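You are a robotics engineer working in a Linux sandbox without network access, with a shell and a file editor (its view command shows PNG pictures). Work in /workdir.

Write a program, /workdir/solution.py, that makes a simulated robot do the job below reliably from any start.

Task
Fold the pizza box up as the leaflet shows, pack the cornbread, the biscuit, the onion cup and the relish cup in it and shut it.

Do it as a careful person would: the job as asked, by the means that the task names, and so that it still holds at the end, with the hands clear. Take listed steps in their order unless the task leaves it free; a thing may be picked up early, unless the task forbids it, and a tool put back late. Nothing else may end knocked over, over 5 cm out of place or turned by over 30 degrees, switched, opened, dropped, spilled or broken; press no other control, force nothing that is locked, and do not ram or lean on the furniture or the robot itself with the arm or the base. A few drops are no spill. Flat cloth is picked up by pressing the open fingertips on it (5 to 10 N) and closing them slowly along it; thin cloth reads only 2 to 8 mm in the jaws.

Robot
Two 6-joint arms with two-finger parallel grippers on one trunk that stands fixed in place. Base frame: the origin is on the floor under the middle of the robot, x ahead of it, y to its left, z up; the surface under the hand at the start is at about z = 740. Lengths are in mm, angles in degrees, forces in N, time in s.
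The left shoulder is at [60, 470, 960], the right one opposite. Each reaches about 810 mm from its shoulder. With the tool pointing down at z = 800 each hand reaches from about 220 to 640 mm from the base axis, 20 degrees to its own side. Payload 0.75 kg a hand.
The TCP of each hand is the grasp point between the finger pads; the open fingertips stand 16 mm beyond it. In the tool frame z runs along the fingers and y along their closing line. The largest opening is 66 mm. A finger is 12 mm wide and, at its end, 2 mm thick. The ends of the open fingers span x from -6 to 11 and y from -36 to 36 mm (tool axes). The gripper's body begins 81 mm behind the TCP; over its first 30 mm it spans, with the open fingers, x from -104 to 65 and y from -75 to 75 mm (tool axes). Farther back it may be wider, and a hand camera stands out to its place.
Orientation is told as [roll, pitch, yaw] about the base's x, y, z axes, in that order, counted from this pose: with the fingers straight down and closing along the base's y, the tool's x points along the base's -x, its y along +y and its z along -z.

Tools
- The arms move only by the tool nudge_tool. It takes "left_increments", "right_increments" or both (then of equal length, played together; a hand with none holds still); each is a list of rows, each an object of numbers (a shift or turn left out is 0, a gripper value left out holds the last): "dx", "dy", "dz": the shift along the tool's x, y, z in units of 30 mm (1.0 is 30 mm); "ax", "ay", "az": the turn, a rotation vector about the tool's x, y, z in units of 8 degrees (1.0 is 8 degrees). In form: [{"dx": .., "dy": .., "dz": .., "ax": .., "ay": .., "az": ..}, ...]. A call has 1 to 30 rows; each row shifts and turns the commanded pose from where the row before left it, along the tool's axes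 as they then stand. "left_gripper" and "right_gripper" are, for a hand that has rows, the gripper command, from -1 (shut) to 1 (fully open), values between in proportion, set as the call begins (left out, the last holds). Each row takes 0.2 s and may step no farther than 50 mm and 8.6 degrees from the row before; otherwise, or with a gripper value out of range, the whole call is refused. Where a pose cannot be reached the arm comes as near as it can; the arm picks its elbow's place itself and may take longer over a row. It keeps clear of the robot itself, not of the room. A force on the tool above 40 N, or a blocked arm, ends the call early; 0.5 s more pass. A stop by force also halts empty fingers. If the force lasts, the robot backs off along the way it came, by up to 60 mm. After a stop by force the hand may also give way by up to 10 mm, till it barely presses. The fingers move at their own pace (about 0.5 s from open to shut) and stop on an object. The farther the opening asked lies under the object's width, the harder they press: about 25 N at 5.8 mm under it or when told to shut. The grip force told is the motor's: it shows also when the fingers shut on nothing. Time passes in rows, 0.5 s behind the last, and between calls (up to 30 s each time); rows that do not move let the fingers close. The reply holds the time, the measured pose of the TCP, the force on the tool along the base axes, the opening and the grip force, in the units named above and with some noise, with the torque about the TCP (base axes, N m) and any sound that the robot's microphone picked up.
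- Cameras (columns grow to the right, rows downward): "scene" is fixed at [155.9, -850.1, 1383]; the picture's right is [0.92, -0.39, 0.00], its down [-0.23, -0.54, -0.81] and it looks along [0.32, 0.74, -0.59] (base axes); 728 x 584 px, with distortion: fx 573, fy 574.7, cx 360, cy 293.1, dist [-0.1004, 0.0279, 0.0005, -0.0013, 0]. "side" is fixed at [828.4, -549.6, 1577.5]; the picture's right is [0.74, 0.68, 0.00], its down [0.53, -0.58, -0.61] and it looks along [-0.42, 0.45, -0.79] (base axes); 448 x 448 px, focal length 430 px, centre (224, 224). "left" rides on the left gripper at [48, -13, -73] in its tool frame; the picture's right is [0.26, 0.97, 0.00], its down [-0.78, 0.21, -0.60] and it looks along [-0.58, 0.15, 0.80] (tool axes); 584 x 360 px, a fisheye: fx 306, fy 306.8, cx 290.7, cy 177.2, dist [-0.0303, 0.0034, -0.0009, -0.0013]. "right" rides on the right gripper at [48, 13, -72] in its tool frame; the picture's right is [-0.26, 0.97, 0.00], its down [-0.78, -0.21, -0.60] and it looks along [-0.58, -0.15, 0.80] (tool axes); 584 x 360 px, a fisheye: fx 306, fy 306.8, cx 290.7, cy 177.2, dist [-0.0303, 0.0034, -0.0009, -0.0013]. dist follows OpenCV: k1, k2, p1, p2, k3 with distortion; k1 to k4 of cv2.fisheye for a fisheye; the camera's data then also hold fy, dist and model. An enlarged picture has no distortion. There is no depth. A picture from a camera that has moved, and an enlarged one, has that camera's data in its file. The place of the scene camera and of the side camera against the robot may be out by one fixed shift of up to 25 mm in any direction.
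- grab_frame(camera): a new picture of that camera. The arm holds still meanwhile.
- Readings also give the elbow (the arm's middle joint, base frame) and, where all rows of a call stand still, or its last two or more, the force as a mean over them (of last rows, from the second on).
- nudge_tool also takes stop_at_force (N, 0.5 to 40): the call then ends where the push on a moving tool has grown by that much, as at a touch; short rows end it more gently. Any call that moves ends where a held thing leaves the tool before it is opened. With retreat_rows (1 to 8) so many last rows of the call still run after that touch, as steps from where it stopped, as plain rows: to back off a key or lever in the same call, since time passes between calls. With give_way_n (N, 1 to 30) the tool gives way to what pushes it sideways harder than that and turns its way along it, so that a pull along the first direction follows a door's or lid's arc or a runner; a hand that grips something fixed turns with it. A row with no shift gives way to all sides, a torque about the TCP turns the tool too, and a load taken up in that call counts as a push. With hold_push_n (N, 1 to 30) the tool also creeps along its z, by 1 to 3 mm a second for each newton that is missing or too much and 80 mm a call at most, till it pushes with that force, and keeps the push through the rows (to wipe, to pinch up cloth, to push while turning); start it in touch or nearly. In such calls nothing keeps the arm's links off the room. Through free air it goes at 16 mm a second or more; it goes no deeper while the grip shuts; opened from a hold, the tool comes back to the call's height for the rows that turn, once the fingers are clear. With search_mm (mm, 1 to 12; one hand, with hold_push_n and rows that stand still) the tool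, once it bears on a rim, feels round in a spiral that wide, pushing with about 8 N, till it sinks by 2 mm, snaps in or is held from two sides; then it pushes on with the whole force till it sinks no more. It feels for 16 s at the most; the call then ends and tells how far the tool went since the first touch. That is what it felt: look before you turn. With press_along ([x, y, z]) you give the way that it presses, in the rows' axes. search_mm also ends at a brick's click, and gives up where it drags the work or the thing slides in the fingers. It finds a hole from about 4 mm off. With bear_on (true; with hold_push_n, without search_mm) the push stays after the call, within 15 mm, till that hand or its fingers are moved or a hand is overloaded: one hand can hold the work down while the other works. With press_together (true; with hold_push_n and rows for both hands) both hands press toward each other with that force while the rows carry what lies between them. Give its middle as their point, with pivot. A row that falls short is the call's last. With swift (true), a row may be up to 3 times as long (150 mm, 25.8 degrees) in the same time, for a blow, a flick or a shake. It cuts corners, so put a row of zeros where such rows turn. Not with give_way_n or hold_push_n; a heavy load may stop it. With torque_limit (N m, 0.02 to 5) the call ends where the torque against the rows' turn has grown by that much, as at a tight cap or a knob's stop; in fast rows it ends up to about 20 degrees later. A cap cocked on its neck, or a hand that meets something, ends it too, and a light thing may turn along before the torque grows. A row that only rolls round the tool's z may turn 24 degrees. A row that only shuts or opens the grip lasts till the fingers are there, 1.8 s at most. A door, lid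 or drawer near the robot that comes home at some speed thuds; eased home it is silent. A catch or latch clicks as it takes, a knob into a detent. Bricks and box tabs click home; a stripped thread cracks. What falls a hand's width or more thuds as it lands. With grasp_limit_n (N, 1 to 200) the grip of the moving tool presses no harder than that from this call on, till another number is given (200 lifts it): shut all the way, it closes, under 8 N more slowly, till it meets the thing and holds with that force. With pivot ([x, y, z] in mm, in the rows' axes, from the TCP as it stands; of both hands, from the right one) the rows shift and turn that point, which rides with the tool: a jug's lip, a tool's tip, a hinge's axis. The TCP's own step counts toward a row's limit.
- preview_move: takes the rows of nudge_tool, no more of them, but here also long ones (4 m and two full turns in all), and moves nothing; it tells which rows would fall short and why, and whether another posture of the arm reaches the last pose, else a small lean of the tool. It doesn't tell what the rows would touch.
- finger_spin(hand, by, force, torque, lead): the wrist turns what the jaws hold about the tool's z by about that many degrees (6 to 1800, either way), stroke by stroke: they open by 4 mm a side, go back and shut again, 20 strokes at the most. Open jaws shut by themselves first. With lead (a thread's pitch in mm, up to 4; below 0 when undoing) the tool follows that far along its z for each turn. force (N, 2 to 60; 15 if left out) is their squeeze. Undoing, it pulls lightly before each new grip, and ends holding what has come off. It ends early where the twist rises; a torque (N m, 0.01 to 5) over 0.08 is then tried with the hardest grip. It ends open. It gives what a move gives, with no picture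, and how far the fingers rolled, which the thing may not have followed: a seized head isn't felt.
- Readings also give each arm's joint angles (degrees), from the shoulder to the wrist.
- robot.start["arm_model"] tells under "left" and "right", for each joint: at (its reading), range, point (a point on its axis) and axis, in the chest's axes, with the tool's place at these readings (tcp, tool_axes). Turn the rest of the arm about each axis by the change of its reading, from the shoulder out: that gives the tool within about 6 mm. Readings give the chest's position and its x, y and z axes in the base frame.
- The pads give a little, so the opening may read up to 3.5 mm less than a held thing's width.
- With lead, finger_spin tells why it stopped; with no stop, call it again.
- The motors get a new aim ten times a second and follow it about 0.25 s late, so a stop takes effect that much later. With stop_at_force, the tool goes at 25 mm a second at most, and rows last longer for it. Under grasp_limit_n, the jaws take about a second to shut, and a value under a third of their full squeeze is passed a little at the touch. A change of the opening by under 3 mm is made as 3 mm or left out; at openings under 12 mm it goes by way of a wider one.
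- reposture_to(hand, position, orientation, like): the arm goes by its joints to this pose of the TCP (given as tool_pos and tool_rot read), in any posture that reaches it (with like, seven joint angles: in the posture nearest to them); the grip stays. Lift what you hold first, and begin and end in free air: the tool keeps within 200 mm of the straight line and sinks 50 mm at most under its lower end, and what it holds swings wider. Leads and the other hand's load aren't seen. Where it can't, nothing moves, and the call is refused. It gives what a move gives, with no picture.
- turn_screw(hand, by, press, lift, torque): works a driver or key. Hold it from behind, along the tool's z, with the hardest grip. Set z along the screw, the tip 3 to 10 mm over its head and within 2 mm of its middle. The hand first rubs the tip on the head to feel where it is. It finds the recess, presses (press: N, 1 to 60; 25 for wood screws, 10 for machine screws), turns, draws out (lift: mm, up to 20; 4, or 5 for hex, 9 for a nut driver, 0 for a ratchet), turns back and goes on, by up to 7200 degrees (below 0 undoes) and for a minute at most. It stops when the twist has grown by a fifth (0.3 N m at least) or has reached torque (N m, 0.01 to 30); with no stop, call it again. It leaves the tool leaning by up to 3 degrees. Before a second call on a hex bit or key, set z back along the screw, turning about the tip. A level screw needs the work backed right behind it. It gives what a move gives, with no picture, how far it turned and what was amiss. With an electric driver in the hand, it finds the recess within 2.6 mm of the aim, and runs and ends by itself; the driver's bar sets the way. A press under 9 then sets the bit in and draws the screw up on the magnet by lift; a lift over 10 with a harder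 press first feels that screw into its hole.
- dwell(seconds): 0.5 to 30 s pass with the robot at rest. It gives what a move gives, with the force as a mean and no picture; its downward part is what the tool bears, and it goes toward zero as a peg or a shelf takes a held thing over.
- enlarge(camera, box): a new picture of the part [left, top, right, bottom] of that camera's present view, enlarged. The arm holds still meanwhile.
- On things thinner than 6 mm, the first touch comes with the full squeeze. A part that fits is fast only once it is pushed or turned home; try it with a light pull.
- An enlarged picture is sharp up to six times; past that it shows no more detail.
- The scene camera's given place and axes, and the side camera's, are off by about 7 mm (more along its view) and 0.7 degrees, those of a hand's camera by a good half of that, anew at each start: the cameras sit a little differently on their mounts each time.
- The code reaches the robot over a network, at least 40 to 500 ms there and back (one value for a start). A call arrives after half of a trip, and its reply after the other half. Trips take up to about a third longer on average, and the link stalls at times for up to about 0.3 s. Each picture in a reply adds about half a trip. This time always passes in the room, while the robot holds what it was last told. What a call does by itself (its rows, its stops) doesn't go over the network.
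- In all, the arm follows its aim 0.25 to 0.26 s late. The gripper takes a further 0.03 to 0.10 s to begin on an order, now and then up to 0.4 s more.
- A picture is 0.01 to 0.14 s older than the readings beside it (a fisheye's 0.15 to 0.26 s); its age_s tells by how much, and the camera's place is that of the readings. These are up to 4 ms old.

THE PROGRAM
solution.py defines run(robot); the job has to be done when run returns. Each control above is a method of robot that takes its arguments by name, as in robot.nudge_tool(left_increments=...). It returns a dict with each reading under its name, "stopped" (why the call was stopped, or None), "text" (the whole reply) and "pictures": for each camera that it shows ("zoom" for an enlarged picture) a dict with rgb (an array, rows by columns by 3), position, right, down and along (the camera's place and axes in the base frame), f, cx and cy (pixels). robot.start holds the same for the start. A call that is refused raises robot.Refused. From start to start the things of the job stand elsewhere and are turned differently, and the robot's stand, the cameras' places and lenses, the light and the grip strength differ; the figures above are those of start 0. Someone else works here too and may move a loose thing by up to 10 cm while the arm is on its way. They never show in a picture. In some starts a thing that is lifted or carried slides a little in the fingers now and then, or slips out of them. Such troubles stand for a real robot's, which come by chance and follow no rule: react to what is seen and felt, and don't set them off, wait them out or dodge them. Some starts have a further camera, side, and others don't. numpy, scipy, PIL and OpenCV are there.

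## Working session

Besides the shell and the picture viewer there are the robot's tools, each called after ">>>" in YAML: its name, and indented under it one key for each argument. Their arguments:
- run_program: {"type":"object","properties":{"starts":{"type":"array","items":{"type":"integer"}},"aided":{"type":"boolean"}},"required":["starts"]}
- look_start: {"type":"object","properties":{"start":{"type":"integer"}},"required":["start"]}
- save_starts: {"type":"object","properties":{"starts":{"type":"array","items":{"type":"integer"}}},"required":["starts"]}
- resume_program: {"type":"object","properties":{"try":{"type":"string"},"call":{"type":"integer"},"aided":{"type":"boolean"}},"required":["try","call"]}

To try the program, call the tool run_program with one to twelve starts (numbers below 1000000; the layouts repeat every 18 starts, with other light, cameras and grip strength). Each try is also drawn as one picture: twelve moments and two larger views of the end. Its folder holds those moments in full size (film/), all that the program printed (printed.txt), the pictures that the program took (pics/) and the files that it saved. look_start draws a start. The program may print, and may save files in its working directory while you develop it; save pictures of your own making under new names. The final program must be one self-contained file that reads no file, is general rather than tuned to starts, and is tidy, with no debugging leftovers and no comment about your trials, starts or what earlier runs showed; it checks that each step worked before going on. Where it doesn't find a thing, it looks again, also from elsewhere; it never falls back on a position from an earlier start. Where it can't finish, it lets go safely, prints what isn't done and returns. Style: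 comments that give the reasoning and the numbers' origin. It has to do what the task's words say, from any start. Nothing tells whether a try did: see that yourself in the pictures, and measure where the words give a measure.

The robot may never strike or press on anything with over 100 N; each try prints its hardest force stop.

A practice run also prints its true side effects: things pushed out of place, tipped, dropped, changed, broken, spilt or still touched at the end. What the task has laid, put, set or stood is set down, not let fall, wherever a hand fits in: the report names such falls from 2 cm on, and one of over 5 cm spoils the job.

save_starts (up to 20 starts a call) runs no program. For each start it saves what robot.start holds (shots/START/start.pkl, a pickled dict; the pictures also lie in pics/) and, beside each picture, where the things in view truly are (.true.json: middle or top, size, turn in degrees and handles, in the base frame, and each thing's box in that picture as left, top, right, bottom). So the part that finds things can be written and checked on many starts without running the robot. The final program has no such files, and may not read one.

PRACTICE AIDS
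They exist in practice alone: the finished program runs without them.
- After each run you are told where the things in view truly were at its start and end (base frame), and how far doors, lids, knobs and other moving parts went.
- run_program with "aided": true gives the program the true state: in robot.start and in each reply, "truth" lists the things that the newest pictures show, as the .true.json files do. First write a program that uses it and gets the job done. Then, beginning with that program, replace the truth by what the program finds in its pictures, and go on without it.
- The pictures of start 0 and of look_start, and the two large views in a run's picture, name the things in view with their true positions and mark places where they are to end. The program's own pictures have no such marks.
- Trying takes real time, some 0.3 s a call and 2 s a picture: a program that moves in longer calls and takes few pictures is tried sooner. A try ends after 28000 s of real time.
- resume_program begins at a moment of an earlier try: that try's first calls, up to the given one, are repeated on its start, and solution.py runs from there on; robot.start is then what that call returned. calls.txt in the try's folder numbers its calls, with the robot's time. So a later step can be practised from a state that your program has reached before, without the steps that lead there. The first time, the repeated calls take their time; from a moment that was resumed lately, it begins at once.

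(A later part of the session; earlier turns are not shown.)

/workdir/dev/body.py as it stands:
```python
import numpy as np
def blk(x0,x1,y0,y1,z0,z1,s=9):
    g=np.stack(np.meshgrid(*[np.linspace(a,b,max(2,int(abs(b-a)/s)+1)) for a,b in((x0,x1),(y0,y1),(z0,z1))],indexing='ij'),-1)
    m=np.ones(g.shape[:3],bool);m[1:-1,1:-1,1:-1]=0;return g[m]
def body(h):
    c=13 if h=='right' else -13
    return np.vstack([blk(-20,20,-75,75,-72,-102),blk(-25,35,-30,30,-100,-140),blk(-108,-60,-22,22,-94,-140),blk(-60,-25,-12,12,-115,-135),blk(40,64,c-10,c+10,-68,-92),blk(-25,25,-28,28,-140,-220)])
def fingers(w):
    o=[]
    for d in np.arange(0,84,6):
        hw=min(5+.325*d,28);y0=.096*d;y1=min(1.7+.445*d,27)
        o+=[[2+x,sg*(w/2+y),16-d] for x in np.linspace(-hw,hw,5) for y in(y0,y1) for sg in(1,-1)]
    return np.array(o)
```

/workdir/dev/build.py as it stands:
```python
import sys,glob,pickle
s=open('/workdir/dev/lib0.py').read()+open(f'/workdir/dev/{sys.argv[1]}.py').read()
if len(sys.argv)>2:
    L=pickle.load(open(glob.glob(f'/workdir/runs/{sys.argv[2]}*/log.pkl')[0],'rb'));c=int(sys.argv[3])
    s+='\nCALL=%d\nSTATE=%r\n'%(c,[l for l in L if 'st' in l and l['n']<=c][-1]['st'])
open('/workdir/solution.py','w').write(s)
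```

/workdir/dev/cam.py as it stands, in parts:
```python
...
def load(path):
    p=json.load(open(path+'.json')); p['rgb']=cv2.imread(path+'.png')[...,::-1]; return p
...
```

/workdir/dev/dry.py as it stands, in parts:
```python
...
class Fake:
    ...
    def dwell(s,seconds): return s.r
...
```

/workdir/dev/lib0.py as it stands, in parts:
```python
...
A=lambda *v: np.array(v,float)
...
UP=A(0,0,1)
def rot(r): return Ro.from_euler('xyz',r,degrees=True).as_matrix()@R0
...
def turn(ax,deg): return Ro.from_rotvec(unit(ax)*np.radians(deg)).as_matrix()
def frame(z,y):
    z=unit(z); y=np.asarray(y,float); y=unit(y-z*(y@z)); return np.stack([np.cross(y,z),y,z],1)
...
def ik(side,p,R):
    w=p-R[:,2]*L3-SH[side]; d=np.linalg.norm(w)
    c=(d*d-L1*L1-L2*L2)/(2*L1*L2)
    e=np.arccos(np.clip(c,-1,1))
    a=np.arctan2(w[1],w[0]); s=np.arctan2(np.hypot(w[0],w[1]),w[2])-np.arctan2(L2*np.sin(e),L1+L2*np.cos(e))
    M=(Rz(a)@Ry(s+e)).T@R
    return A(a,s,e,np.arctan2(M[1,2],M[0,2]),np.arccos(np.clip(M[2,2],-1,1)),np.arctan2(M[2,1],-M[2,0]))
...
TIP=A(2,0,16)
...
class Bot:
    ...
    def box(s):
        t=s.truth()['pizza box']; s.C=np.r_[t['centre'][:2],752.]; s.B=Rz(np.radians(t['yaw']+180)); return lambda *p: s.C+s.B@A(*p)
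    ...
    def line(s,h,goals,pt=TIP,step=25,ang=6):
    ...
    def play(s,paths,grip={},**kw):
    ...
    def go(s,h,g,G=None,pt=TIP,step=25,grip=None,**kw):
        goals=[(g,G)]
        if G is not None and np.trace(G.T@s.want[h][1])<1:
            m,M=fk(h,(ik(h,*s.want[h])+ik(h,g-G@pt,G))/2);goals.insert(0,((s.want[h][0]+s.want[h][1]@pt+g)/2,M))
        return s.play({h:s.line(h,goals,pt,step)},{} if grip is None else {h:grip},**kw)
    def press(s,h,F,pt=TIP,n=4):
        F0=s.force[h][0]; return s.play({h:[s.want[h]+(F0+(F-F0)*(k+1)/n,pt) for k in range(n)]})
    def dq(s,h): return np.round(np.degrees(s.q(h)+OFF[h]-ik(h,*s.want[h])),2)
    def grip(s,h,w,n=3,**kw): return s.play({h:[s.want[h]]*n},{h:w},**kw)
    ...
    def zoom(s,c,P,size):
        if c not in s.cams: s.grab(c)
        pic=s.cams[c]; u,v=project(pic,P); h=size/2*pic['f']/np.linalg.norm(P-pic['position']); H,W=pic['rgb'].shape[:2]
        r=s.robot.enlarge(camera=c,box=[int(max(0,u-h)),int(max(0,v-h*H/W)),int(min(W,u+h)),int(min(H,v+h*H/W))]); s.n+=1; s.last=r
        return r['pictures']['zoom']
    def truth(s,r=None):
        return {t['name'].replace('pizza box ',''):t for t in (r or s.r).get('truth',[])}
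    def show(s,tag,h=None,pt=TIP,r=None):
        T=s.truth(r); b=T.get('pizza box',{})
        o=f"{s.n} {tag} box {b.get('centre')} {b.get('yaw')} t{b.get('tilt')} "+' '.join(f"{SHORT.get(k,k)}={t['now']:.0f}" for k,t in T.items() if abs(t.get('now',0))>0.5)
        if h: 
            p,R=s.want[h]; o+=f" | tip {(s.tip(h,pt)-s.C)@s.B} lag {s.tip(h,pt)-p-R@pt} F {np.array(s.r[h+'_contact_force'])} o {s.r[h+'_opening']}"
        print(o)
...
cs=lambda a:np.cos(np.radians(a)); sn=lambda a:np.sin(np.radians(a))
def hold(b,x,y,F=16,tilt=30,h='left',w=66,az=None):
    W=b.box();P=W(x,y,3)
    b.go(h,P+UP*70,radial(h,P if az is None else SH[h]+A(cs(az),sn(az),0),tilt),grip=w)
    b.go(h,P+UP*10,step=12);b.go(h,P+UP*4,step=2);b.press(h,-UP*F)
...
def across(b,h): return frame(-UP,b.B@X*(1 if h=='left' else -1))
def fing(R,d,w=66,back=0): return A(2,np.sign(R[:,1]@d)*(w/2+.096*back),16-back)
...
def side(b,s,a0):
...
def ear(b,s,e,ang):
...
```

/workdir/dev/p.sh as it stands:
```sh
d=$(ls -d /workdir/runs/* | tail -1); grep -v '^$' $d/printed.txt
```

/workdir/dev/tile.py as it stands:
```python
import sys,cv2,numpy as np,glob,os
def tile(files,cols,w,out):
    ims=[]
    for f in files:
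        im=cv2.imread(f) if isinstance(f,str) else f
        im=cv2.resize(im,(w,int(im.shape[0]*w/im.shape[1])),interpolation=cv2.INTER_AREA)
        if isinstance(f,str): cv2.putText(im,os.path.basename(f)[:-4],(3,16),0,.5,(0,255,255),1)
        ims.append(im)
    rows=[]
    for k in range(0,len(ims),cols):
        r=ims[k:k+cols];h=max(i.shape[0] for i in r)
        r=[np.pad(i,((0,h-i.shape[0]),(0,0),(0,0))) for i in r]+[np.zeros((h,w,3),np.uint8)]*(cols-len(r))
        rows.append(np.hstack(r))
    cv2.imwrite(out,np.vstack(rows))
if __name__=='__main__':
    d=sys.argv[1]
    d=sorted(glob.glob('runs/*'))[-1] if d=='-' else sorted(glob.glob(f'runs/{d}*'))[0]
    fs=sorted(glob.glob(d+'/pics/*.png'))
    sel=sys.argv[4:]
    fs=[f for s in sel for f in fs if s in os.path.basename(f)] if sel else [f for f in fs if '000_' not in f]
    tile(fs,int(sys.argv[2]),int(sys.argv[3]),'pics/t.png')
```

View /workdir/pics/t.png

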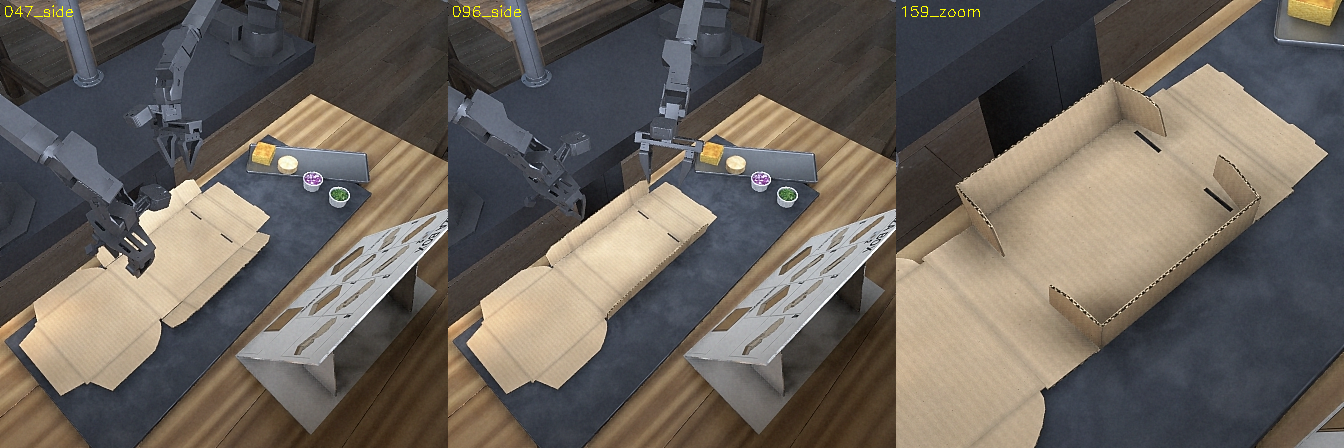

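```bash
cd /workdir
tail -4 runs/024_start0/calls.txt; ls runs/024_start0/pics
```

```text
123 267.1 s nudge_tool
124 268.8 s nudge_tool
125 271.5 s nudge_tool
126 271.7 s enlarge
047_side.json
047_side.png
096_side.json
096_side.png
159_zoom.json
159_zoom.png
```

```bash
cd /workdir && cat > dev/e10.py <<'E'
def main(b):
    W=b.box();L='left'
    hold(b,0,-30,20,30,'right');W=b.box()
    G=lambda t,l=0:turn(b.B@X,-t)@turn(b.B@Y,-l)@frame(-UP,b.B@Y)
    f=fing(G(0),Y)
    b.go(L,W(0,218,60),G(42),f,grip=66);b.go(L,W(0,218,8),pt=f,step=10);b.go(L,W(0,218,2),pt=f,step=2);b.press(L,-UP*3,f);b.show('down',L,f)
    b.go(L,W(0,201,2),pt=f,step=3);b.show('in',L,f)
    b.press(L,0*UP,f)
    for a0,a1 in((0,10),(10,22),(22,35)):
        b.play({L:b.line(L,[(W(0,96.5+(104.5-a*.15)*cs(a),2+(104.5-a*.15)*sn(a)),None) for a in np.linspace(a0,a1,7)[1:]],f,4)});b.show('lift',L,f)
    b.zoom('scene',W(0,150,40),300);dwell(b,3)
    b.go(L,W(0,225,30),pt=f,step=6);b.show('off',L,f)
E
python3 dev/build.py e10 024 125; python3 dev/dry.py 0 381 -197
```

```text
dry ok2 {'LIMIT right'} [  37.   32.  121. -179.    4. -179.]
3 {'LIMIT right'} [  37.   33.  121. -179.    5. -179.]
4 {'LIMIT right'} [  37.   35.  122. -179.    2. -179.]
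```

>>> resume_program:
  try: "024_start0"
  call: 125
  aided: true

```text
start 0: the program ran to its end; ended at 302 s after 17 calls; force stops 0; side effects: pz box is still touched; picture: runs/025_start0/film.png
truly, at the start (base frame, mm): pizza box middle [452.0, -150.0, 753.0], turned -179.0 degrees; cornbread middle [334.0, 158.0, 770.0], turned -68.0 degrees; pizza box inside top [452.0, -151.0, 755.0], turned -179.0 degrees; biscuit middle [406.0, 170.0, 769.0], turned 103.0 degrees; onion cup middle [490.0, 164.0, 766.0], turned 91.0 degrees; relish cup middle [569.0, 165.0, 766.0], turned 91.0 degrees; sheet pan middle [435.0, 220.0, 757.0], turned 126.0 degrees; pizza box right side middle [334.0, -151.0, 753.0], turned to 0.0 degrees (shut 90.0, open 0.0); pizza box right front ear middle [333.0, -29.0, 753.0], turned to -0.0 degrees (shut 90.0, open 0.0); black packing board middle [453.0, -171.0, 746.0], turned -89.0 degrees; pizza box front wall middle [451.0, -26.0, 753.0], turned to -0.0 degrees (shut 90.0, open 0.0); pizza box right back ear middle [336.0, -274.0, 753.0], turned to 0.0 degrees (shut 90.0, open 0.0); pizza box inner wall middle [450.0, 33.0, 753.0], turned to 0.0 degrees (shut 90.0, open 0.0); pizza box wall top middle [451.0, 3.0, 753.0], turned to -0.0 degrees (shut 90.0, open 0.0); pizza box back wall middle [454.0, -273.0, 753.0], turned to -0.0 degrees (shut 90.0, open 0.0); pizza box left side middle [570.0, -148.0, 753.0], turned to 0.0 degrees (shut 90.0, open 0.0)
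truly, at the end (base frame, mm): pizza box middle [380.0, -198.0, 753.0], turned 177.0 degrees; cornbread middle [334.0, 159.0, 770.0], turned -68.0 degrees; pizza box inside top [380.0, -200.0, 755.0], turned 177.0 degrees; biscuit middle [406.0, 170.0, 769.0], turned 103.0 degrees; onion cup middle [490.0, 164.0, 766.0], turned 91.0 degrees; relish cup middle [569.0, 165.0, 766.0], turned 91.0 degrees; pizza box inner wall middle [389.0, -16.0, 754.0], turned to 0.6 degrees (shut 90.0, open 0.0); pizza box wall top middle [387.0, -45.0, 754.0], turned to 0.5 degrees (shut 90.0, open 0.0); pizza box right back ear middle [307.0, -290.0, 785.0], turned to 85.0 degrees (shut 90.0, open 0.0); pizza box back wall middle [373.0, -321.0, 755.0], turned to 3.0 degrees (shut 90.0, open 0.0); pizza box right side middle [283.0, -193.0, 780.0], turned to 79.1 degrees (shut 90.0, open 0.0); pizza box left back ear middle [443.0, -298.0, 785.0], turned to 84.5 degrees (shut 90.0, open 0.0); black packing board middle [452.0, -171.0, 746.0], turned -89.0 degrees; pizza box left side middle [476.0, -203.0, 780.0], turned to 79.1 degrees (shut 90.0, open 0.0); pizza box front wall middle [386.0, -75.0, 754.0], turned to 0.2 degrees (shut 90.0, open 0.0); pizza box right front ear middle [317.0, -98.0, 785.0], turned to 83.2 degrees (shut 90.0, open 0.0)
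truly, parts that move: pizza box right side turns from 90 (shut) to 0 (open) degrees: 0 at the start, 0 to 138.4 on the way, 79.1 at the end; pizza box right front ear turns from 90 (shut) to 0 (open) degrees: -0 at the start, -5.6 to 146.1 on the way, 83.2 at the end; pizza box front wall turns from 90 (shut) to 0 (open) degrees: -0 at the start, -6 to 0.6 on the way, 0.2 at the end; pizza box right back ear turns from 90 (shut) to 0 (open) degrees: 0 at the start, -5.7 to 149.8 on the way, 85 at the end; pizza box inner wall turns from 90 (shut) to 0 (open) degrees: 0 at the start, 0 to 2.9 on the way, 0.6 at the end; pizza box wall top turns from 90 (shut) to 0 (open) degrees: -0 at the start, -0.1 to 1.8 on the way, 0.5 at the end; pizza box back wall turns from 90 (shut) to 0 (open) degrees: -0 at the start, -0 to 3.1 on the way, 3 at the end; pizza box left side turns from 90 (shut) to 0 (open) degrees: 0 at the start, 0 to 138.4 on the way, 79.1 at the end
```

```bash
cd /workdir && sh dev/p.sh; python3 dev/tile.py - 3 448
```

```text
  LIMIT right [ 37.3  24.7 121.4   0.    3.9  -0. ]
  LIMIT right [ 37.3  27.  121.6   0.    1.5  -0. ]
  LIMIT right [  37.3   29.2  121.7  180.     0.9 -180. ]
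  LIMIT right [  37.3   31.6  121.7  180.     3.2 -180. ]
  LIMIT right [  37.3   32.   121.7  180.     3.6 -180. ]
  LIMIT right [  37.3   32.4  121.6  180.     4.  -180. ]
  LIMIT right [  37.3   32.7  121.6  180.     4.4 -180. ]
  LIMIT right [  37.3   32.7  121.6  180.     4.4 -180. ]
  LIMIT right [  37.3   32.7  121.6  180.     4.4 -180. ]
  LIMIT right [  37.3   32.7  121.6  180.     4.4 -180. ]
  LIMIT right [  37.3   32.7  121.6  180.     4.4 -180. ]
133 down box [380.0, -198.0, 753.0] 177.0 t0 iw=1 nbe=85 bw=3 ns=79 fbe=85 fs=79 ffe=83 | tip [  1.7 218.5   2.5] lag [1.7 0.4 0.5] F [-2.9  3.6  8.5] o 64.8
134 in box [380.0, -198.0, 753.0] 177.0 t0 iw=1 nbe=85 bw=3 ns=79 fbe=84 fs=79 ffe=83 | tip [  6.5 207.7   2.8] lag [6.8 6.3 0.8] F [-5.2  9.1  8.4] o 65.5
136 lift box [380.0, -198.0, 753.0] 177.0 t0 iw=1 nbe=85 bw=3 ns=79 fbe=84 fs=79 ffe=83 | tip [  0.6 201.1  17. ] lag [ 0.8  3.1 -2.9] F [ 1.2 -0.4 -5. ] o 66.0
137 lift box [380.0, -198.0, 753.0] 177.0 t0 iw=1 nbe=85 bw=3 ns=79 fbe=84 fs=79 ffe=83 | tip [  1.6 194.2  36.3] lag [ 1.8  3.8 -3.6] F [ 0.8  0.7 -5.6] o 66.0
138 lift box [380.0, -198.0, 753.0] 177.0 t0 iw=1 nbe=85 bw=3 ns=79 fbe=84 fs=79 ffe=83 | tip [ -0.  181.4  53.9] lag [ 0.2  3.6 -5.1] F [ 0.5  0.1 -5.3] o 66.0
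142 off box [380.0, -198.0, 753.0] 177.0 t0 iw=1 nbe=85 bw=3 ns=79 fbe=84 fs=79 nfe=83 | tip [ -3.9 226.1  25.5] lag [-3.8  1.3 -4.5] F [ 7.8 -8.3 -4.9] o 66.0
```

```bash
cd /workdir
cat >> dev/lib0.py <<'E'
def chain(a,t,r):
    return A(0,96.5+53.1*cs(a)+6.6*cs(a+t/2)+r*cs(a+t),1.5+53.1*sn(a)+6.6*sn(a+t/2)+r*sn(a+t))
def front1(b,goal=A(385,-135)):
    W=b.box();h='right';L='left';C0,B0=b.C,b.B
    P=A(-91.5-31*cs(80),15,1.5+31*sn(80));R=turn(Y,-10)@frame(-UP,-X)
    b.go(h,W(*P)+UP*70,B0@R,grip=40);b.go(h,W(*P),step=10);b.grip(h,0);b.show('pinch',h)
    def pose(k,m):
        T=turn(X,14*k)@turn(Y,-3*k);o=A(0,-96,0);B=Ro.from_rotvec(Ro.from_matrix(B0).as_rotvec()*(1-m)).as_matrix();C=C0+(np.r_[goal,752]-C0)*m
        return C+B@(o+T@(P-o)+UP*20*k),B@T@R
    b.play({h:b.line(h,[pose(1,0),pose(1,1)],step=8)});b.show('lifted',h);b.zoom('scene',W(0,150,40),400);print(b.truth(b.last).get('inner wall'))
    b.C=np.r_[goal,752];b.B=np.eye(3);W=lambda *p:b.C+A(*p)
    G=lambda t,l=0:turn(X,-t)@turn(Y,-l)@frame(-UP,Y)
    b.go(L,W(0,250,115),G(60),grip=66);b.go(L,W(0,180,78),step=8);b.grip(L,0);b.show('took',L);b.zoom('scene',W(0,150,40),400)
    b.play({h:b.line(h,[pose(k,1) for k in np.linspace(1,0,11)[1:]]),L:b.line(L,[(W(0,180,78)*k+(1-k)*W(*chain(28,21,30)),G(60*k+41*(1-k))) for k in np.linspace(1,0,11)[1:]])});b.show('lowered',L)
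    b.grip(h,40);b.go(h,pose(0,1)[0]+UP*60);b.show('let go',L)
    hold(b,0,-40,22,15,'right');W=b.box();G0=G;G=lambda *a:b.B@G0(*a)
    for w in (18,36): b.go(L,W(*chain(28,21,30)),G(41),fing(G(0),Y,w),4,w)
    f=fing(G(0),Y,36);b.show('open',L,f)
    way=[(a,.75*a) for a in np.linspace(28,92,17)]+[(92,t) for t in np.linspace(69,105,6)[1:]]
    for part in (way[:8],way[8:17],way[17:]):
        b.play({L:b.line(L,[(W(*chain(a,t,30)),G(np.interp(a+t,[50,160],[41,25]))) for a,t in part],f,6)});b.show('push',L,f)
    b.zoom('scene',W(0,100,40),300);b.show('z',r=b.last);dwell(b,3)
    b.play({L:b.line(L,[(W(*chain(a,t,30)),None) for a,t in way[:3:-2]],f,12)});b.go(L,W(0,200,130));b.zoom('scene',W(0,100,40),300);b.show('z',r=b.last)
E
cat > dev/e10.py <<'E'
def main(b):
    front1(b)
E
python3 dev/build.py e10 024 125; python3 dev/dry.py 0 381 -197
```

```text
dry ok20 {'LIMIT left', 'CLOSE 13 at [ 26.   6. 181.] L [ 1. 53. 92.] R [ -1. -41.  23.]'} [-58.  83.   0. -15.  73. -57.]
21 {'LIMIT left', 'CLOSE 10 at [ 28.   7. 172.] L [ 1. 51. 72.] R [ -1. -41.  23.]'} [-58.  85.   0. -15.  71. -56.]
23 {'LIMIT left'} [-57.  81.   0. -15.  75. -56.]
```

>>> resume_program:
  try: "024_start0"
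  call: 125
  aided: true

```text
start 0: the program ran to its end; ended at 325 s after 27 calls; force stops 0; side effects: pz box is still touched; picture: runs/026_start0/film.png
truly, at the start (base frame, mm): pizza box middle [452.0, -150.0, 753.0], turned -179.0 degrees; cornbread middle [334.0, 158.0, 770.0], turned -68.0 degrees; pizza box inside top [452.0, -151.0, 755.0], turned -179.0 degrees; biscuit middle [406.0, 170.0, 769.0], turned 103.0 degrees; onion cup middle [490.0, 164.0, 766.0], turned 91.0 degrees; relish cup middle [569.0, 165.0, 766.0], turned 91.0 degrees; sheet pan middle [435.0, 220.0, 757.0], turned 126.0 degrees; pizza box right side middle [334.0, -151.0, 753.0], turned to 0.0 degrees (shut 90.0, open 0.0); pizza box right front ear middle [333.0, -29.0, 753.0], turned to -0.0 degrees (shut 90.0, open 0.0); black packing board middle [453.0, -171.0, 746.0], turned -89.0 degrees; pizza box front wall middle [451.0, -26.0, 753.0], turned to -0.0 degrees (shut 90.0, open 0.0); pizza box right back ear middle [336.0, -274.0, 753.0], turned to 0.0 degrees (shut 90.0, open 0.0); pizza box inner wall middle [450.0, 33.0, 753.0], turned to 0.0 degrees (shut 90.0, open 0.0); pizza box wall top middle [451.0, 3.0, 753.0], turned to -0.0 degrees (shut 90.0, open 0.0); pizza box back wall middle [454.0, -273.0, 753.0], turned to -0.0 degrees (shut 90.0, open 0.0); pizza box left side middle [570.0, -148.0, 753.0], turned to 0.0 degrees (shut 90.0, open 0.0)
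truly, at the end (base frame, mm): pizza box middle [383.0, -138.0, 753.0], turned 179.0 degrees; cornbread middle [334.0, 159.0, 770.0], turned -68.0 degrees; pizza box inside top [383.0, -140.0, 755.0], turned 179.0 degrees; biscuit middle [406.0, 170.0, 769.0], turned 103.0 degrees; onion cup middle [490.0, 164.0, 766.0], turned 91.0 degrees; relish cup middle [569.0, 165.0, 766.0], turned 91.0 degrees; black packing board middle [452.0, -171.0, 746.0], turned -89.0 degrees; pizza box back wall middle [381.0, -261.0, 756.0], turned to 4.5 degrees (shut 90.0, open 0.0); pizza box right back ear middle [306.0, -233.0, 789.0], turned to 85.0 degrees (shut 90.0, open 0.0); pizza box left back ear middle [456.0, -236.0, 789.0], turned to 84.5 degrees (shut 90.0, open 0.0); pizza box inner wall middle [385.0, -7.0, 830.0], turned to 0.9 degrees (shut 90.0, open 0.0); pizza box right side middle [281.0, -136.0, 778.0], turned to 66.8 degrees (shut 90.0, open 0.0); pizza box left side middle [485.0, -140.0, 778.0], turned to 66.7 degrees (shut 90.0, open 0.0); pizza box wall top middle [385.0, -11.0, 800.0], turned to 26.4 degrees (shut 90.0, open 0.0); pizza box front wall middle [385.0, -26.0, 775.0], turned to 55.1 degrees (shut 90.0, open 0.0); pizza box right front ear middle [310.0, -42.0, 789.0], turned to 86.2 degrees (shut 90.0, open 0.0)
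truly, parts that move: pizza box right side turns from 90 (shut) to 0 (open) degrees: 0 at the start, 0 to 79.4 on the way, 66.8 at the end; pizza box right front ear turns from 90 (shut) to 0 (open) degrees: -0 at the start, -0 to 145.3 on the way, 86.2 at the end; pizza box front wall turns from 90 (shut) to 0 (open) degrees: -0 at the start, -4.2 to 104.8 on the way, 55.1 at the end; pizza box right back ear turns from 90 (shut) to 0 (open) degrees: 0 at the start, 0 to 85 on the way, 85 at the end; pizza box inner wall turns from 90 (shut) to 0 (open) degrees: 0 at the start, 0 to 14 on the way, 0.9 at the end; pizza box wall top turns from 90 (shut) to 0 (open) degrees: -0 at the start, -0 to 52.9 on the way, 26.4 at the end; pizza box back wall turns from 90 (shut) to 0 (open) degrees: -0 at the start, -0 to 10.6 on the way, 4.5 at the end; pizza box left side turns from 90 (shut) to 0 (open) degrees: 0 at the start, 0 to 79.1 on the way, 66.7 at the end
```

```bash
cd /workdir && sh dev/p.sh; python3 dev/tile.py - 2 600
```

```text
128 pinch box [379.0, -197.0, 754.0] 178.0 t0 ns=79 nfe=83 nbe=85 bw=3 ffe=83 iw=1 fs=79 | tip [-97.8  14.2  27.9] lag [-1.  -0.8 -4.2] F [ 0.8 -0.3  2.8] o 2.0
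129 lifted box [381.0, -140.0, 789.0] 180.0 t14 ns=75 nfe=83 nbe=85 bw=10 ffe=83 iw=1 fs=79 | tip [-99.7  60.8  69.9] lag [-2.  -1.3 -3.1] F [-3.7 -6.   0.9] o 1.9
{'name': 'pizza box inner wall', 'centre': [383.0, 37.0, 834.0], 'handles': [[383.0, 55.0, 839.0]], 'moves': 'turns', 'axis': [1.0, 0.0, -0.04], 'pivot': [383.0, 12.0, 827.0], 'now': 0.6, 'shut_open': [90.0, 0.0]}
134 took box [380.0, -139.0, 785.0] -180.0 t13 iw=10 ns=73 wt=8 fw=-4 nfe=83 nbe=85 ffe=83 bw=10 | tip [  0.7 178.1  79.1] lag [ 0.7 -1.9  1.1] F [-3.9  2.3  3.5] o 2.8
136 lowered box [383.0, -136.0, 755.0] 179.0 t1 iw=14 ns=79 wt=14 fw=21 nfe=83 ffe=83 nbe=85 bw=5 | tip [  3.6 171.9  52.6] lag [ 3.6  3.6 -0.6] F [-5.8  6.7  2. ] o 2.0
138 let go box [383.0, -137.0, 756.0] 179.0 t1 iw=14 wt=14 ns=79 fw=20 nfe=83 ffe=83 nbe=85 bw=4 | tip [  3.7 170.9  52.6] lag [ 3.7  2.7 -0.6] F [-5.6  5.3  2.6] o 2.1
144 open box [383.0, -138.0, 753.0] 179.0 t0 iw=6 wt=7 fw=27 nbe=85 bw=4 fbe=84 ns=79 ffe=83 fs=79 | tip [  2.3 174.2  49.3] lag [ 2.4  5.9 -3.9] F [-5.7  6.9  1.1] o 36.9
145 push box [383.0, -138.0, 753.0] 179.0 t0 iw=6 wt=7 fw=63 nbe=85 bw=4 fbe=84 ffe=83 ns=79 nfe=83 | tip [  5.3 127.9  80.1] lag [ 5.4  4.3 -1.6] F [-7.4 10.7  1.6] o 36.7
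146 push box [383.0, -138.0, 753.0] 179.0 t0 iw=11 wt=19 fw=103 bw=4 nbe=85 ffe=142 fbe=84 ns=72 fs=70 | tip [ 7.  67.7 74.1] lag [7.1 5.2 4.4] F [-11.1  17.8   4.6] o 37.0
147 push box [383.0, -138.0, 753.0] 179.0 t0 iw=11 wt=52 fw=105 bw=4 nbe=85 ffe=145 fbe=84 ns=68 nfe=145 | tip [ 7.  58.6 62.1] lag [ 7.  -2.1 12.5] F [ 4.4 -4.8  9.8] o 35.6
148 z box [383.0, -138.0, 753.0] 179.0 t0 iw=11 wt=52 fw=105 bw=4 nbe=85 ffe=145 fbe=84 ns=68 nfe=145
152 z box [383.0, -138.0, 753.0] 179.0 t0 bw=4 nbe=85 fbe=84 iw=1 ns=67 fs=67 wt=26 fw=55 nfe=86
```

View /workdir/pics/t.png

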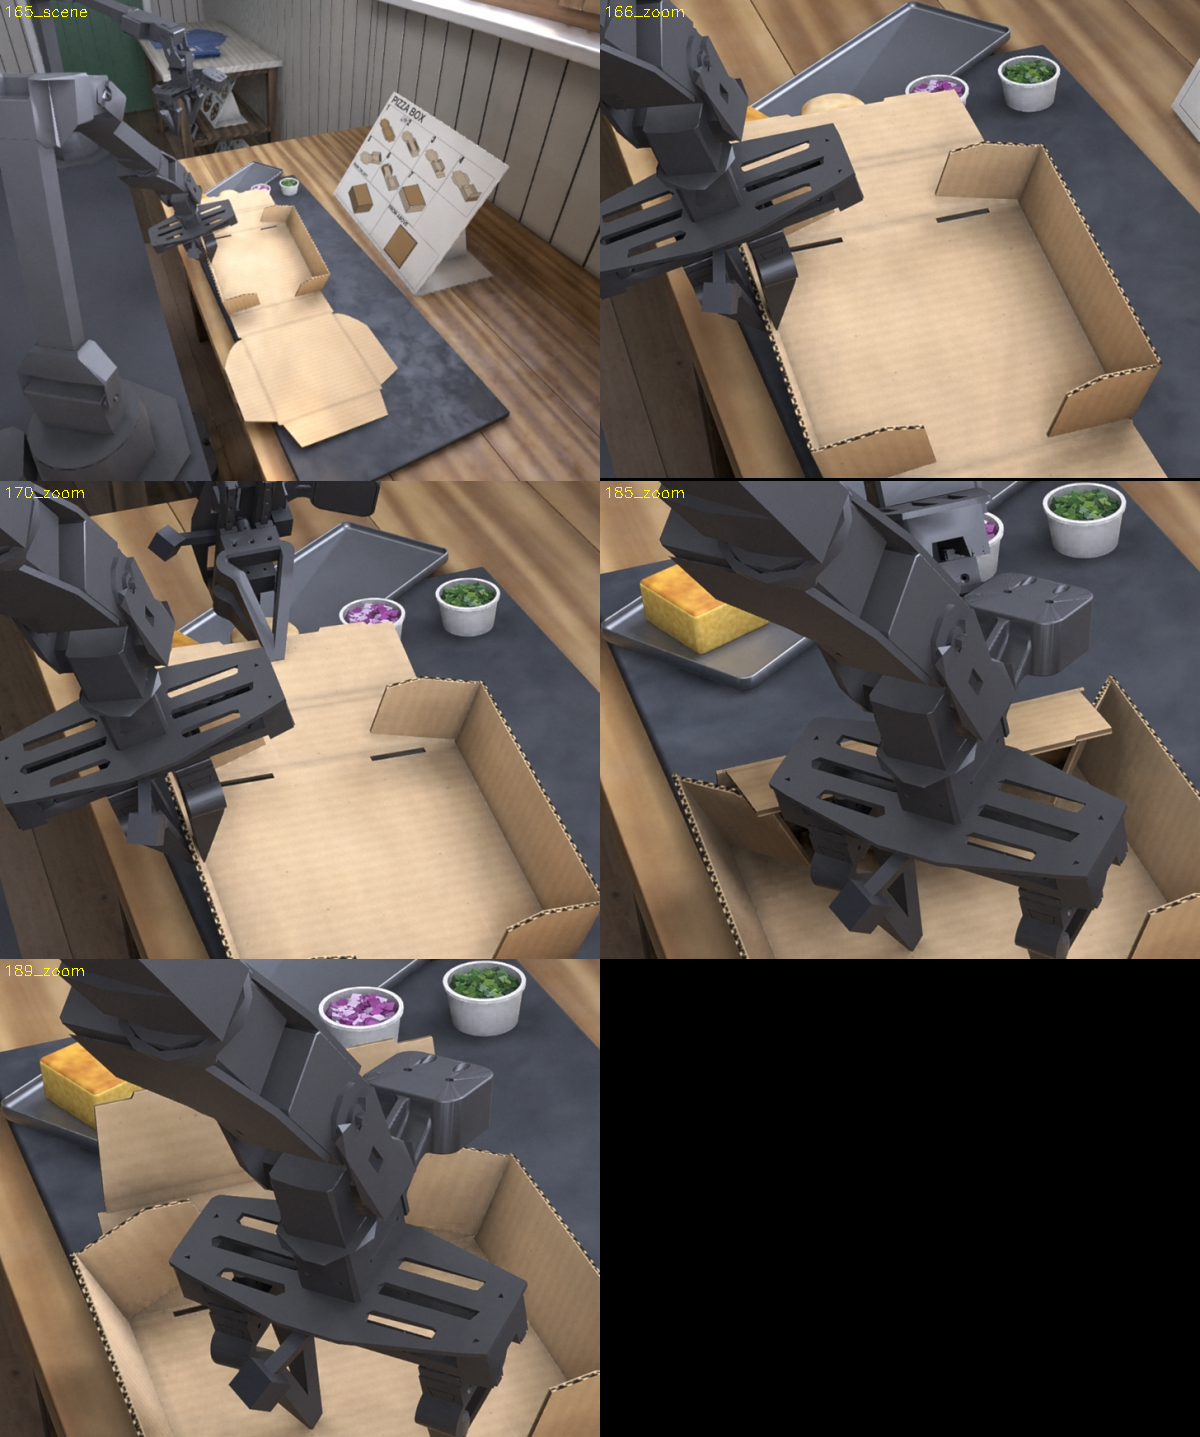

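```bash
cd /workdir
python3 - <<'E'
s=open('dev/lib0.py').read()
a=s.index("    hold(b,0,-40,22,15,'right')")
s=s[:a]+'''def rhold(b,x=15,y=-42,F=22):
    W=b.box();h='right';b.go(h,W(x,y,90),turn(b.B@X,28)@across(b,h),grip=44);b.go(h,W(x,y,13),step=12);b.go(h,W(x,y,7),step=2);b.press(h,-UP*F)
def front2(b):
    L='left';rhold(b);W=b.box()
    G=lambda t,l=28:b.B@turn(X,-t)@turn(Y,-l)@frame(-UP,Y)
    def to(tag,*way):
        b.play({L:b.line(L,[(W(*chain(a,t,30)),G(90-a-t)) for a,t in way],step=6)});b.show(tag,L)
    to('lean',(35,10));to('up',*[(a,3) for a in range(43,89,5)]);dwell(b,3)
    to('back',*[(a,91-a) for a in range(83,27,-5)]);to('crease',(25,75),(22,90));dwell(b,3);b.zoom('side',W(0,100,40),300);b.show('z',r=b.last);print(b.dq(L))
    to('rest',(30,65),(40,52));b.grip(L,30);b.go(L,W(*chain(40,52,80)));b.show('set',L)
def front3(b,a0=42,t0=52):
    L='left';W=b.box()
    G=lambda t,l=28:b.B@turn(X,-t)@turn(Y,-l)@frame(-UP,Y)
    f=lambda w=66:fing(G(0),-Y,w)
    at=lambda a,t,o=2.5:W(*(chain(a,t,36)+o*A(0,sn(a+t),-cs(a+t))))
    b.go(L,at(a0,t0,15)+UP*40,G(32),f(),grip=66);b.go(L,at(a0,t0,15),pt=f(),step=10)
    def to(tag,p,q,n=6):
        b.play({L:b.line(L,[(at(a,t),G(g)) for a,t,g in np.linspace(p,q,n)],f(),5)});b.show(tag,L,f())
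    to('p1',(a0,t0,32),(72,72,15));to('p2',(72,72,15),(84,95,0));to('p3',(84,95,0),(86,130,0));b.zoom('side',W(0,100,40),300)
    for w,z in ((56,26),(46,24),(38,21),(30,17),(22,14),(14,13),(0,13)):
        b.go(L,W(0,100,z),G(0),fing(G(0),Y,max(w,9)),3,w);b.show('close',L)
    b.zoom('side',W(0,100,40),300);b.show('z',r=b.last)
    b.grip(L,30);b.go(L,W(0,95,90));b.show('free',L);b.zoom('side',W(0,100,40),300)
'''
s=s.replace('goal=A(385,-135)','goal=A(385,-120)')
open('dev/lib0.py','w').write(s)
E
cat > dev/e10.py <<'E'
def main(b):
    front1(b);front2(b);front3(b)
E
python3 dev/build.py e10 024 125; python3 dev/dry.py 0 385 -120
```

```text
dry ok17 {'LIMIT left'} [-52.  39. 107. 176.  17. 118.]
```

```bash
cd /workdir && python3 - <<'E'
import sys,pickle;sys.path.insert(0,'dev')
from lib0 import *
L=pickle.load(open('runs/026_start0/log.pkl','rb'))
for l in L:
    if 131<=l['n']<=147 and 'paths' in l and 'left' in l['paths']: print(l['n'],l['r']['left_joint angles'],np.degrees(ik('left',np.array(l['r']['left_tool_pos']),rot(l['r']['left_tool_rot']))))
G=lambda t,l=28:turn(X,-t)@turn(Y,-l)@frame(-UP,Y)
for a,t,l in((28,21,0),(35,10,0),(35,10,28),(60,3,10),(60,3,28),(88,3,28),(88,3,20),(22,90,28),(22,90,20)):
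    R=G(90-a-t,l);print(a,t,l,np.degrees(ik('left',A(385,-120,752)+chain(a,t,30)-R@TIP,R)))
for a,t,g,l in((42,52,32,28),(42,52,32,10),(72,72,15,28),(84,95,0,28),(84,95,0,22)):
    R=G(g,l);print(a,t,l,np.degrees(ik('left',A(385,-120,752)+chain(a,t,36)-R@fing(R,-Y),R)))
E
```

```text
132 [26.5, 24.3, 0.0, 117.2, 90.7, 49.7, -44.4] [-26.5  35.6 105.9 -90.7  49.7  44.3]
133 [35.2, 34.1, 0.0, 108.3, 99.7, 44.1, -46.7] [-35.2  45.4  97.1 -99.7  44.1  46.6]
134 [35.3, 34.2, 0.0, 107.9, 100.0, 44.4, -46.5] [ -35.4   45.5   96.7 -100.1   44.4   46.5]
136 [40.8, 34.4, 0.0, 99.0, 64.4, 32.5, -9.3] [-40.8  45.7  87.8 -64.5  32.5   9.5]
143 [41.2, 35.1, 0.0, 96.8, 61.5, 34.1, -6.6] [-41.2  46.3  85.6 -61.6  34.    6.6]
144 [41.8, 35.1, 0.0, 95.2, 59.6, 34.6, -3.8] [-41.8  46.4  84.  -59.7  34.6   3.9]
145 [47.5, 38.3, 0.0, 79.1, 35.9, 41.5, 25.0] [-47.5  49.5  67.9 -35.9  41.4 -25.1]
146 [53.5, 53.6, 0.0, 48.4, 19.2, 58.3, 45.8] [-53.5  64.8  37.2 -19.1  58.3 -45.9]
147 [54.0, 55.2, 0.0, 47.9, 19.7, 55.7, 45.6] [-54.   66.3  36.9 -19.6  55.4 -45.7]
28 21 0 [-40.6  44.8  89.4 -63.9  33.7  10.9]
35 10 0 [-39.7  44.8  91.  -72.7  34.8  19.7]
35 10 28 [ -52.    40.3  105.6 -177.2   17.3  113.1]
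60 3 10 [-50.7  42.4  80.9 -17.1  30.4 -40.3]
60 3 28 [-58.2  40.   89.7  39.2  17.2 -99.4]
88 3 28 [-65.5  57.5  49.9  28.8  64.1 -76.1]
88 3 20 [-62.9  59.8  43.3  19.5  69.6 -68.4]
22 90 28 [-66.7  68.3  38.8  34.5  82.7 -68.7]
22 90 20 [-64.4  72.5  28.2  27.4  90.3 -63.1]
42 52 28 [ -55.2   39.1   98.5   78.8    7.  -139.5]
42 52 10 [-47.3  40.9  90.1 -37.   22.1 -18.8]
72 72 28 [-62.2  48.   73.6  31.4  36.3 -87.8]
84 95 28 [-65.5  60.   51.4  29.6  59.8 -78.7]
84 95 22 [-63.6  61.3  47.   22.1  63.3 -72.2]
```

```bash
cd /workdir && sed -i 's/G=lambda t,l=28:b.B@turn(X,-t)@turn(Y,-l)@frame(-UP,Y)/G=lambda t:b.B@turn(X,-t)@turn(Y,-np.interp(t,[0,30],[23,0]))@frame(-UP,Y)/' dev/lib0.py; python3 dev/build.py e10 024 125; python3 dev/dry.py 0 385 -120
```

```text
dry ok28 {'CLOSE 18 at [ -7.   3. 156.] L [-6. 95. 78.] R [ 16. -47.  22.]'} 
```

>>> resume_program:
  try: "024_start0"
  call: 125
  aided: true

```text
start 0: the program ran to its end; ended at 353 s after 45 calls; force stops 0; side effects: pz box is still touched; pz box inner is still touched; picture: runs/027_start0/film.png
truly, at the start (base frame, mm): pizza box middle [452.0, -150.0, 753.0], turned -179.0 degrees; cornbread middle [334.0, 158.0, 770.0], turned -68.0 degrees; pizza box inside top [452.0, -151.0, 755.0], turned -179.0 degrees; biscuit middle [406.0, 170.0, 769.0], turned 103.0 degrees; onion cup middle [490.0, 164.0, 766.0], turned 91.0 degrees; relish cup middle [569.0, 165.0, 766.0], turned 91.0 degrees; sheet pan middle [435.0, 220.0, 757.0], turned 126.0 degrees; pizza box right side middle [334.0, -151.0, 753.0], turned to 0.0 degrees (shut 90.0, open 0.0); pizza box right front ear middle [333.0, -29.0, 753.0], turned to -0.0 degrees (shut 90.0, open 0.0); black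 packing board middle [453.0, -171.0, 746.0], turned -89.0 degrees; pizza box front wall middle [451.0, -26.0, 753.0], turned to -0.0 degrees (shut 90.0, open 0.0); pizza box right back ear middle [336.0, -274.0, 753.0], turned to 0.0 degrees (shut 90.0, open 0.0); pizza box inner wall middle [450.0, 33.0, 753.0], turned to 0.0 degrees (shut 90.0, open 0.0); pizza box wall top middle [451.0, 3.0, 753.0], turned to -0.0 degrees (shut 90.0, open 0.0); pizza box back wall middle [454.0, -273.0, 753.0], turned to -0.0 degrees (shut 90.0, open 0.0); pizza box left side middle [570.0, -148.0, 753.0], turned to 0.0 degrees (shut 90.0, open 0.0)
truly, at the end (base frame, mm): pizza box middle [383.0, -122.0, 753.0], turned 179.0 degrees; cornbread middle [334.0, 159.0, 770.0], turned -68.0 degrees; pizza box inside top [383.0, -124.0, 755.0], turned 179.0 degrees; biscuit middle [406.0, 170.0, 769.0], turned 103.0 degrees; onion cup middle [490.0, 164.0, 766.0], turned 91.0 degrees; relish cup middle [569.0, 165.0, 766.0], turned 91.0 degrees; pizza box inner wall middle [385.0, -10.0, 837.0], turned to 15.3 degrees (shut 90.0, open 0.0); pizza box wall top middle [385.0, -11.0, 808.0], turned to 1.1 degrees (shut 90.0, open 0.0); black packing board middle [452.0, -171.0, 746.0], turned -89.0 degrees; pizza box front wall middle [385.0, -18.0, 779.0], turned to 74.7 degrees (shut 90.0, open 0.0); pizza box left back ear middle [451.0, -220.0, 786.0], turned to 83.7 degrees (shut 90.0, open 0.0); pizza box back wall middle [381.0, -245.0, 756.0], turned to 4.5 degrees (shut 90.0, open 0.0); pizza box right front ear middle [316.0, -25.0, 786.0], turned to 85.2 degrees (shut 90.0, open 0.0); pizza box left front ear middle [455.0, -27.0, 786.0], turned to 85.0 degrees (shut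 90.0, open 0.0); pizza box right back ear middle [313.0, -216.0, 786.0], turned to 85.0 degrees (shut 90.0, open 0.0); pizza box left side middle [481.0, -124.0, 779.0], turned to 76.1 degrees (shut 90.0, open 0.0)
truly, parts that move: pizza box right side turns from 90 (shut) to 0 (open) degrees: 0 at the start, 0 to 79.4 on the way, 78.2 at the end; pizza box right front ear turns from 90 (shut) to 0 (open) degrees: -0 at the start, -0 to 99.5 on the way, 85.2 at the end; pizza box front wall turns from 90 (shut) to 0 (open) degrees: -0 at the start, -4.1 to 92.4 on the way, 74.7 at the end; pizza box right back ear turns from 90 (shut) to 0 (open) degrees: 0 at the start, 0 to 85 on the way, 85 at the end; pizza box inner wall turns from 90 (shut) to 0 (open) degrees: 0 at the start, -6.8 to 73.7 on the way, 15.3 at the end; pizza box wall top turns from 90 (shut) to 0 (open) degrees: -0 at the start, -9.2 to 14 on the way, 1.1 at the end; pizza box back wall turns from 90 (shut) to 0 (open) degrees: -0 at the start, -0 to 10.5 on the way, 4.5 at the end; pizza box left side turns from 90 (shut) to 0 (open) degrees: 0 at the start, 0 to 79.1 on the way, 76.1 at the end
```

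```bash
cd /workdir && sh dev/p.sh | cut -c1-230; python3 dev/tile.py - 3 450
```

```text
128 pinch box [379.0, -197.0, 754.0] 178.0 t0 ns=79 nfe=83 nbe=85 bw=3 ffe=83 iw=1 fs=79 | tip [-98.3  14.1  28.3] lag [-1.5 -0.8 -3.8] F [1.2 0.8 3.3] o 2.0
129 lifted box [382.0, -125.0, 789.0] 180.0 t14 ns=75 nfe=83 nbe=85 bw=10 ffe=83 iw=1 fs=79 | tip [-99.6  75.9  69.9] lag [-1.1 -1.2 -3. ] F [-3.5 -7.2  0.2] o 1.9
{'name': 'pizza box inner wall', 'centre': [385.0, 53.0, 834.0], 'handles': [[385.0, 70.0, 838.0]], 'moves': 'turns', 'axis': [1.0, 0.0, -0.04], 'pivot': [384.0, 27.0, 827.0], 'now': 0.6, 'shut_open': [90.0, 0.0]}
134 took box [381.0, -124.0, 786.0] 180.0 t13 iw=10 ns=73 wt=8 fw=-4 nfe=83 nbe=85 ffe=83 bw=10 fs=79 | tip [  1.4 178.3  79.5] lag [ 1.4 -1.7  1.5] F [-1.9  1.   3.3] o 2.8
136 lowered box [383.0, -121.0, 755.0] 179.0 t1 iw=13 ns=79 wt=14 fw=21 nfe=83 ffe=83 nbe=85 bw=5 | tip [  3.8 171.7  52.5] lag [ 3.8  3.4 -0.7] F [-5.3  5.1  1.3] o 2.0
138 let go box [383.0, -121.0, 755.0] 179.0 t1 iw=14 wt=14 ns=79 fw=20 nfe=83 ffe=83 nbe=85 bw=4 fs=79 | tip [  3.7 171.3  52.3] lag [ 3.7  3.1 -0.8] F [-5.   5.1  2.1] o 2.1
143 lean box [383.0, -121.0, 753.0] 179.0 t0 iw=9 wt=10 fbe=84 bw=4 fw=27 nbe=85 fs=79 ffe=83 nfe=83 | tip [  2.2 170.2  54.5] lag [ 2.2  3.9 -2.9] F [1.  0.5 3.9] o 2.0
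144 up box [383.0, -122.0, 753.0] 179.0 t0 iw=4 wt=5 fbe=84 bw=4 fw=83 nbe=85 fs=78 nfe=88 ffe=88 | tip [  2.5 101.7  93.8] lag [2.6 3.8 2.6] F [-6.4 13.4  2.7] o 2.0
146 back box [383.0, -122.0, 753.0] 179.0 t0 iw=42 wt=14 fw=33 fbe=84 bw=4 nbe=85 fs=78 nfe=83 ffe=83 | tip [  3.  145.   68.5] lag [ 3.  -1.3  6.4] F [ 5.6 -8.7  1.4] o 2.1
147 crease box [383.0, -122.0, 753.0] 179.0 t0 iw=72 wt=13 fw=27 fbe=84 bw=4 nfe=83 ffe=83 nbe=85 fs=78 | tip [  2.2 136.6  60.3] lag [ 2.2 -0.5  5. ] F [-6.1 13.4  4.1] o 2.0
150 z box [383.0, -122.0, 753.0] 179.0 t0 iw=74 wt=11 fw=26 fbe=84 bw=4 nfe=83 ffe=83 nbe=85 fs=78
[ 0.1 -0.2 -0.3  0.3  0.3 -0.1]
151 rest box [383.0, -122.0, 753.0] 179.0 t0 iw=53 wt=4 fw=35 fbe=84 bw=4 nbe=85 nfe=83 fs=78 ffe=83 | tip [  2.5 142.   69.7] lag [ 2.5  3.2 -1.9] F [  7.3 -11.6  -1.6] o 1.9
153 set box [383.0, -122.0, 753.0] 179.0 t0 iw=41 fbe=84 bw=4 nbe=85 fs=78 wt=1 fw=36 ns=78 nfe=83 | tip [  0.9 140.2 118.9] lag [ 1.   3.1 -2.7] F [ 2.3 -1.2 -5.3] o 29.9
156 p1 box [383.0, -122.0, 753.0] 179.0 t0 iw=38 fw=39 fbe=84 bw=4 ffe=83 nfe=83 nbe=85 fs=78 | tip [ 2.  85.4 80.3] lag [ 2.   2.1 -1.1] F [-6.1 10.3  1.2] o 66.0
157 p2 box [383.0, -122.0, 753.0] 179.0 t0 iw=40 wt=1 fw=53 fbe=84 bw=4 ffe=83 nfe=83 nbe=85 fs=78 | tip [ 4.3 66.6 62.5] lag [4.4 4.8 0.1] F [-5.3 14.4  3. ] o 66.0
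158 p3 box [383.0, -122.0, 753.0] 179.0 t0 wt=1 fw=52 iw=41 nfe=83 ffe=83 fbe=84 bw=4 nbe=85 fs=78 | tip [ 3.4 68.1 38.7] lag [3.4 4.2 0.2] F [ 1.3 -1.3  3.3] o 66.0
160 close box [383.0, -122.0, 753.0] 179.0 t0 wt=-2 fw=82 iw=30 ffe=87 nfe=88 fbe=84 bw=4 nbe=85 fs=77 | tip [ 6.4 74.5 34.9] lag [6.4 2.4 8.9] F [-7.5 16.3 10.7] o 57.6
161 close box [383.0, -122.0, 753.0] 179.0 t0 wt=-4 fw=83 iw=26 ffe=88 nfe=88 fbe=84 bw=4 nbe=85 fs=77 | tip [ 6.5 80.2 36.7] lag [ 6.5  3.1 12.7] F [ 5.5 -9.   8.3] o 46.9
162 close box [383.0, -122.0, 753.0] 179.0 t0 wt=-7 fw=85 iw=22 ffe=88 nfe=88 fbe=84 bw=4 nbe=85 fs=77 | tip [ 6.9 82.  37.9] lag [ 6.9  0.9 16.9] F [ 4.2 -6.2  9.5] o 39.4
163 close box [383.0, -122.0, 753.0] 179.0 t0 wt=-9 fw=86 iw=17 ffe=89 nfe=89 fbe=84 bw=4 nbe=85 fs=77 | tip [ 7.5 84.4 38.5] lag [ 7.5 -0.7 21.5] F [ 3.  -5.7 13.9] o 31.7
164 close box [383.0, -122.0, 753.0] 179.0 t0 wt=-9 fw=89 iw=9 ffe=89 nfe=89 fbe=84 bw=4 nbe=85 fs=77 | tip [ 7.8 87.  39.2] lag [ 7.7 -2.1 25.2] F [ 2.4 -3.9 14.1] o 22.8
165 close box [383.0, -122.0, 753.0] 179.0 t0 wt=-8 fw=91 ffe=93 nfe=93 fbe=84 bw=4 nbe=85 fs=77 | tip [ 8.5 89.3 39.3] lag [ 8.4 -3.8 26.3] F [ 3.  -4.2 14.4] o 14.5
166 close box [383.0, -122.0, 753.0] 179.0 t0 wt=-5 fw=92 iw=-7 ffe=99 nfe=100 fbe=84 bw=4 nbe=85 fs=76 | tip [ 9.  93.9 38.7] lag [ 8.9 -1.7 25.7] F [ 0.9 -1.9 15.9] o 2.6
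167 z box [383.0, -122.0, 753.0] 179.0 t0 wt=-5 fw=92 iw=-7 ffe=99 nfe=99 fbe=84 bw=4 nbe=85 fs=76
169 free box [383.0, -122.0, 753.0] 179.0 t0 iw=15 wt=1 fw=75 fbe=84 bw=4 nfe=85 ffe=85 nbe=85 fs=76 | tip [ 3.8 97.5 83.4] lag [ 3.8  2.4 -6.6] F [ 0.7 -0.4 -6.3] o 30.2
```

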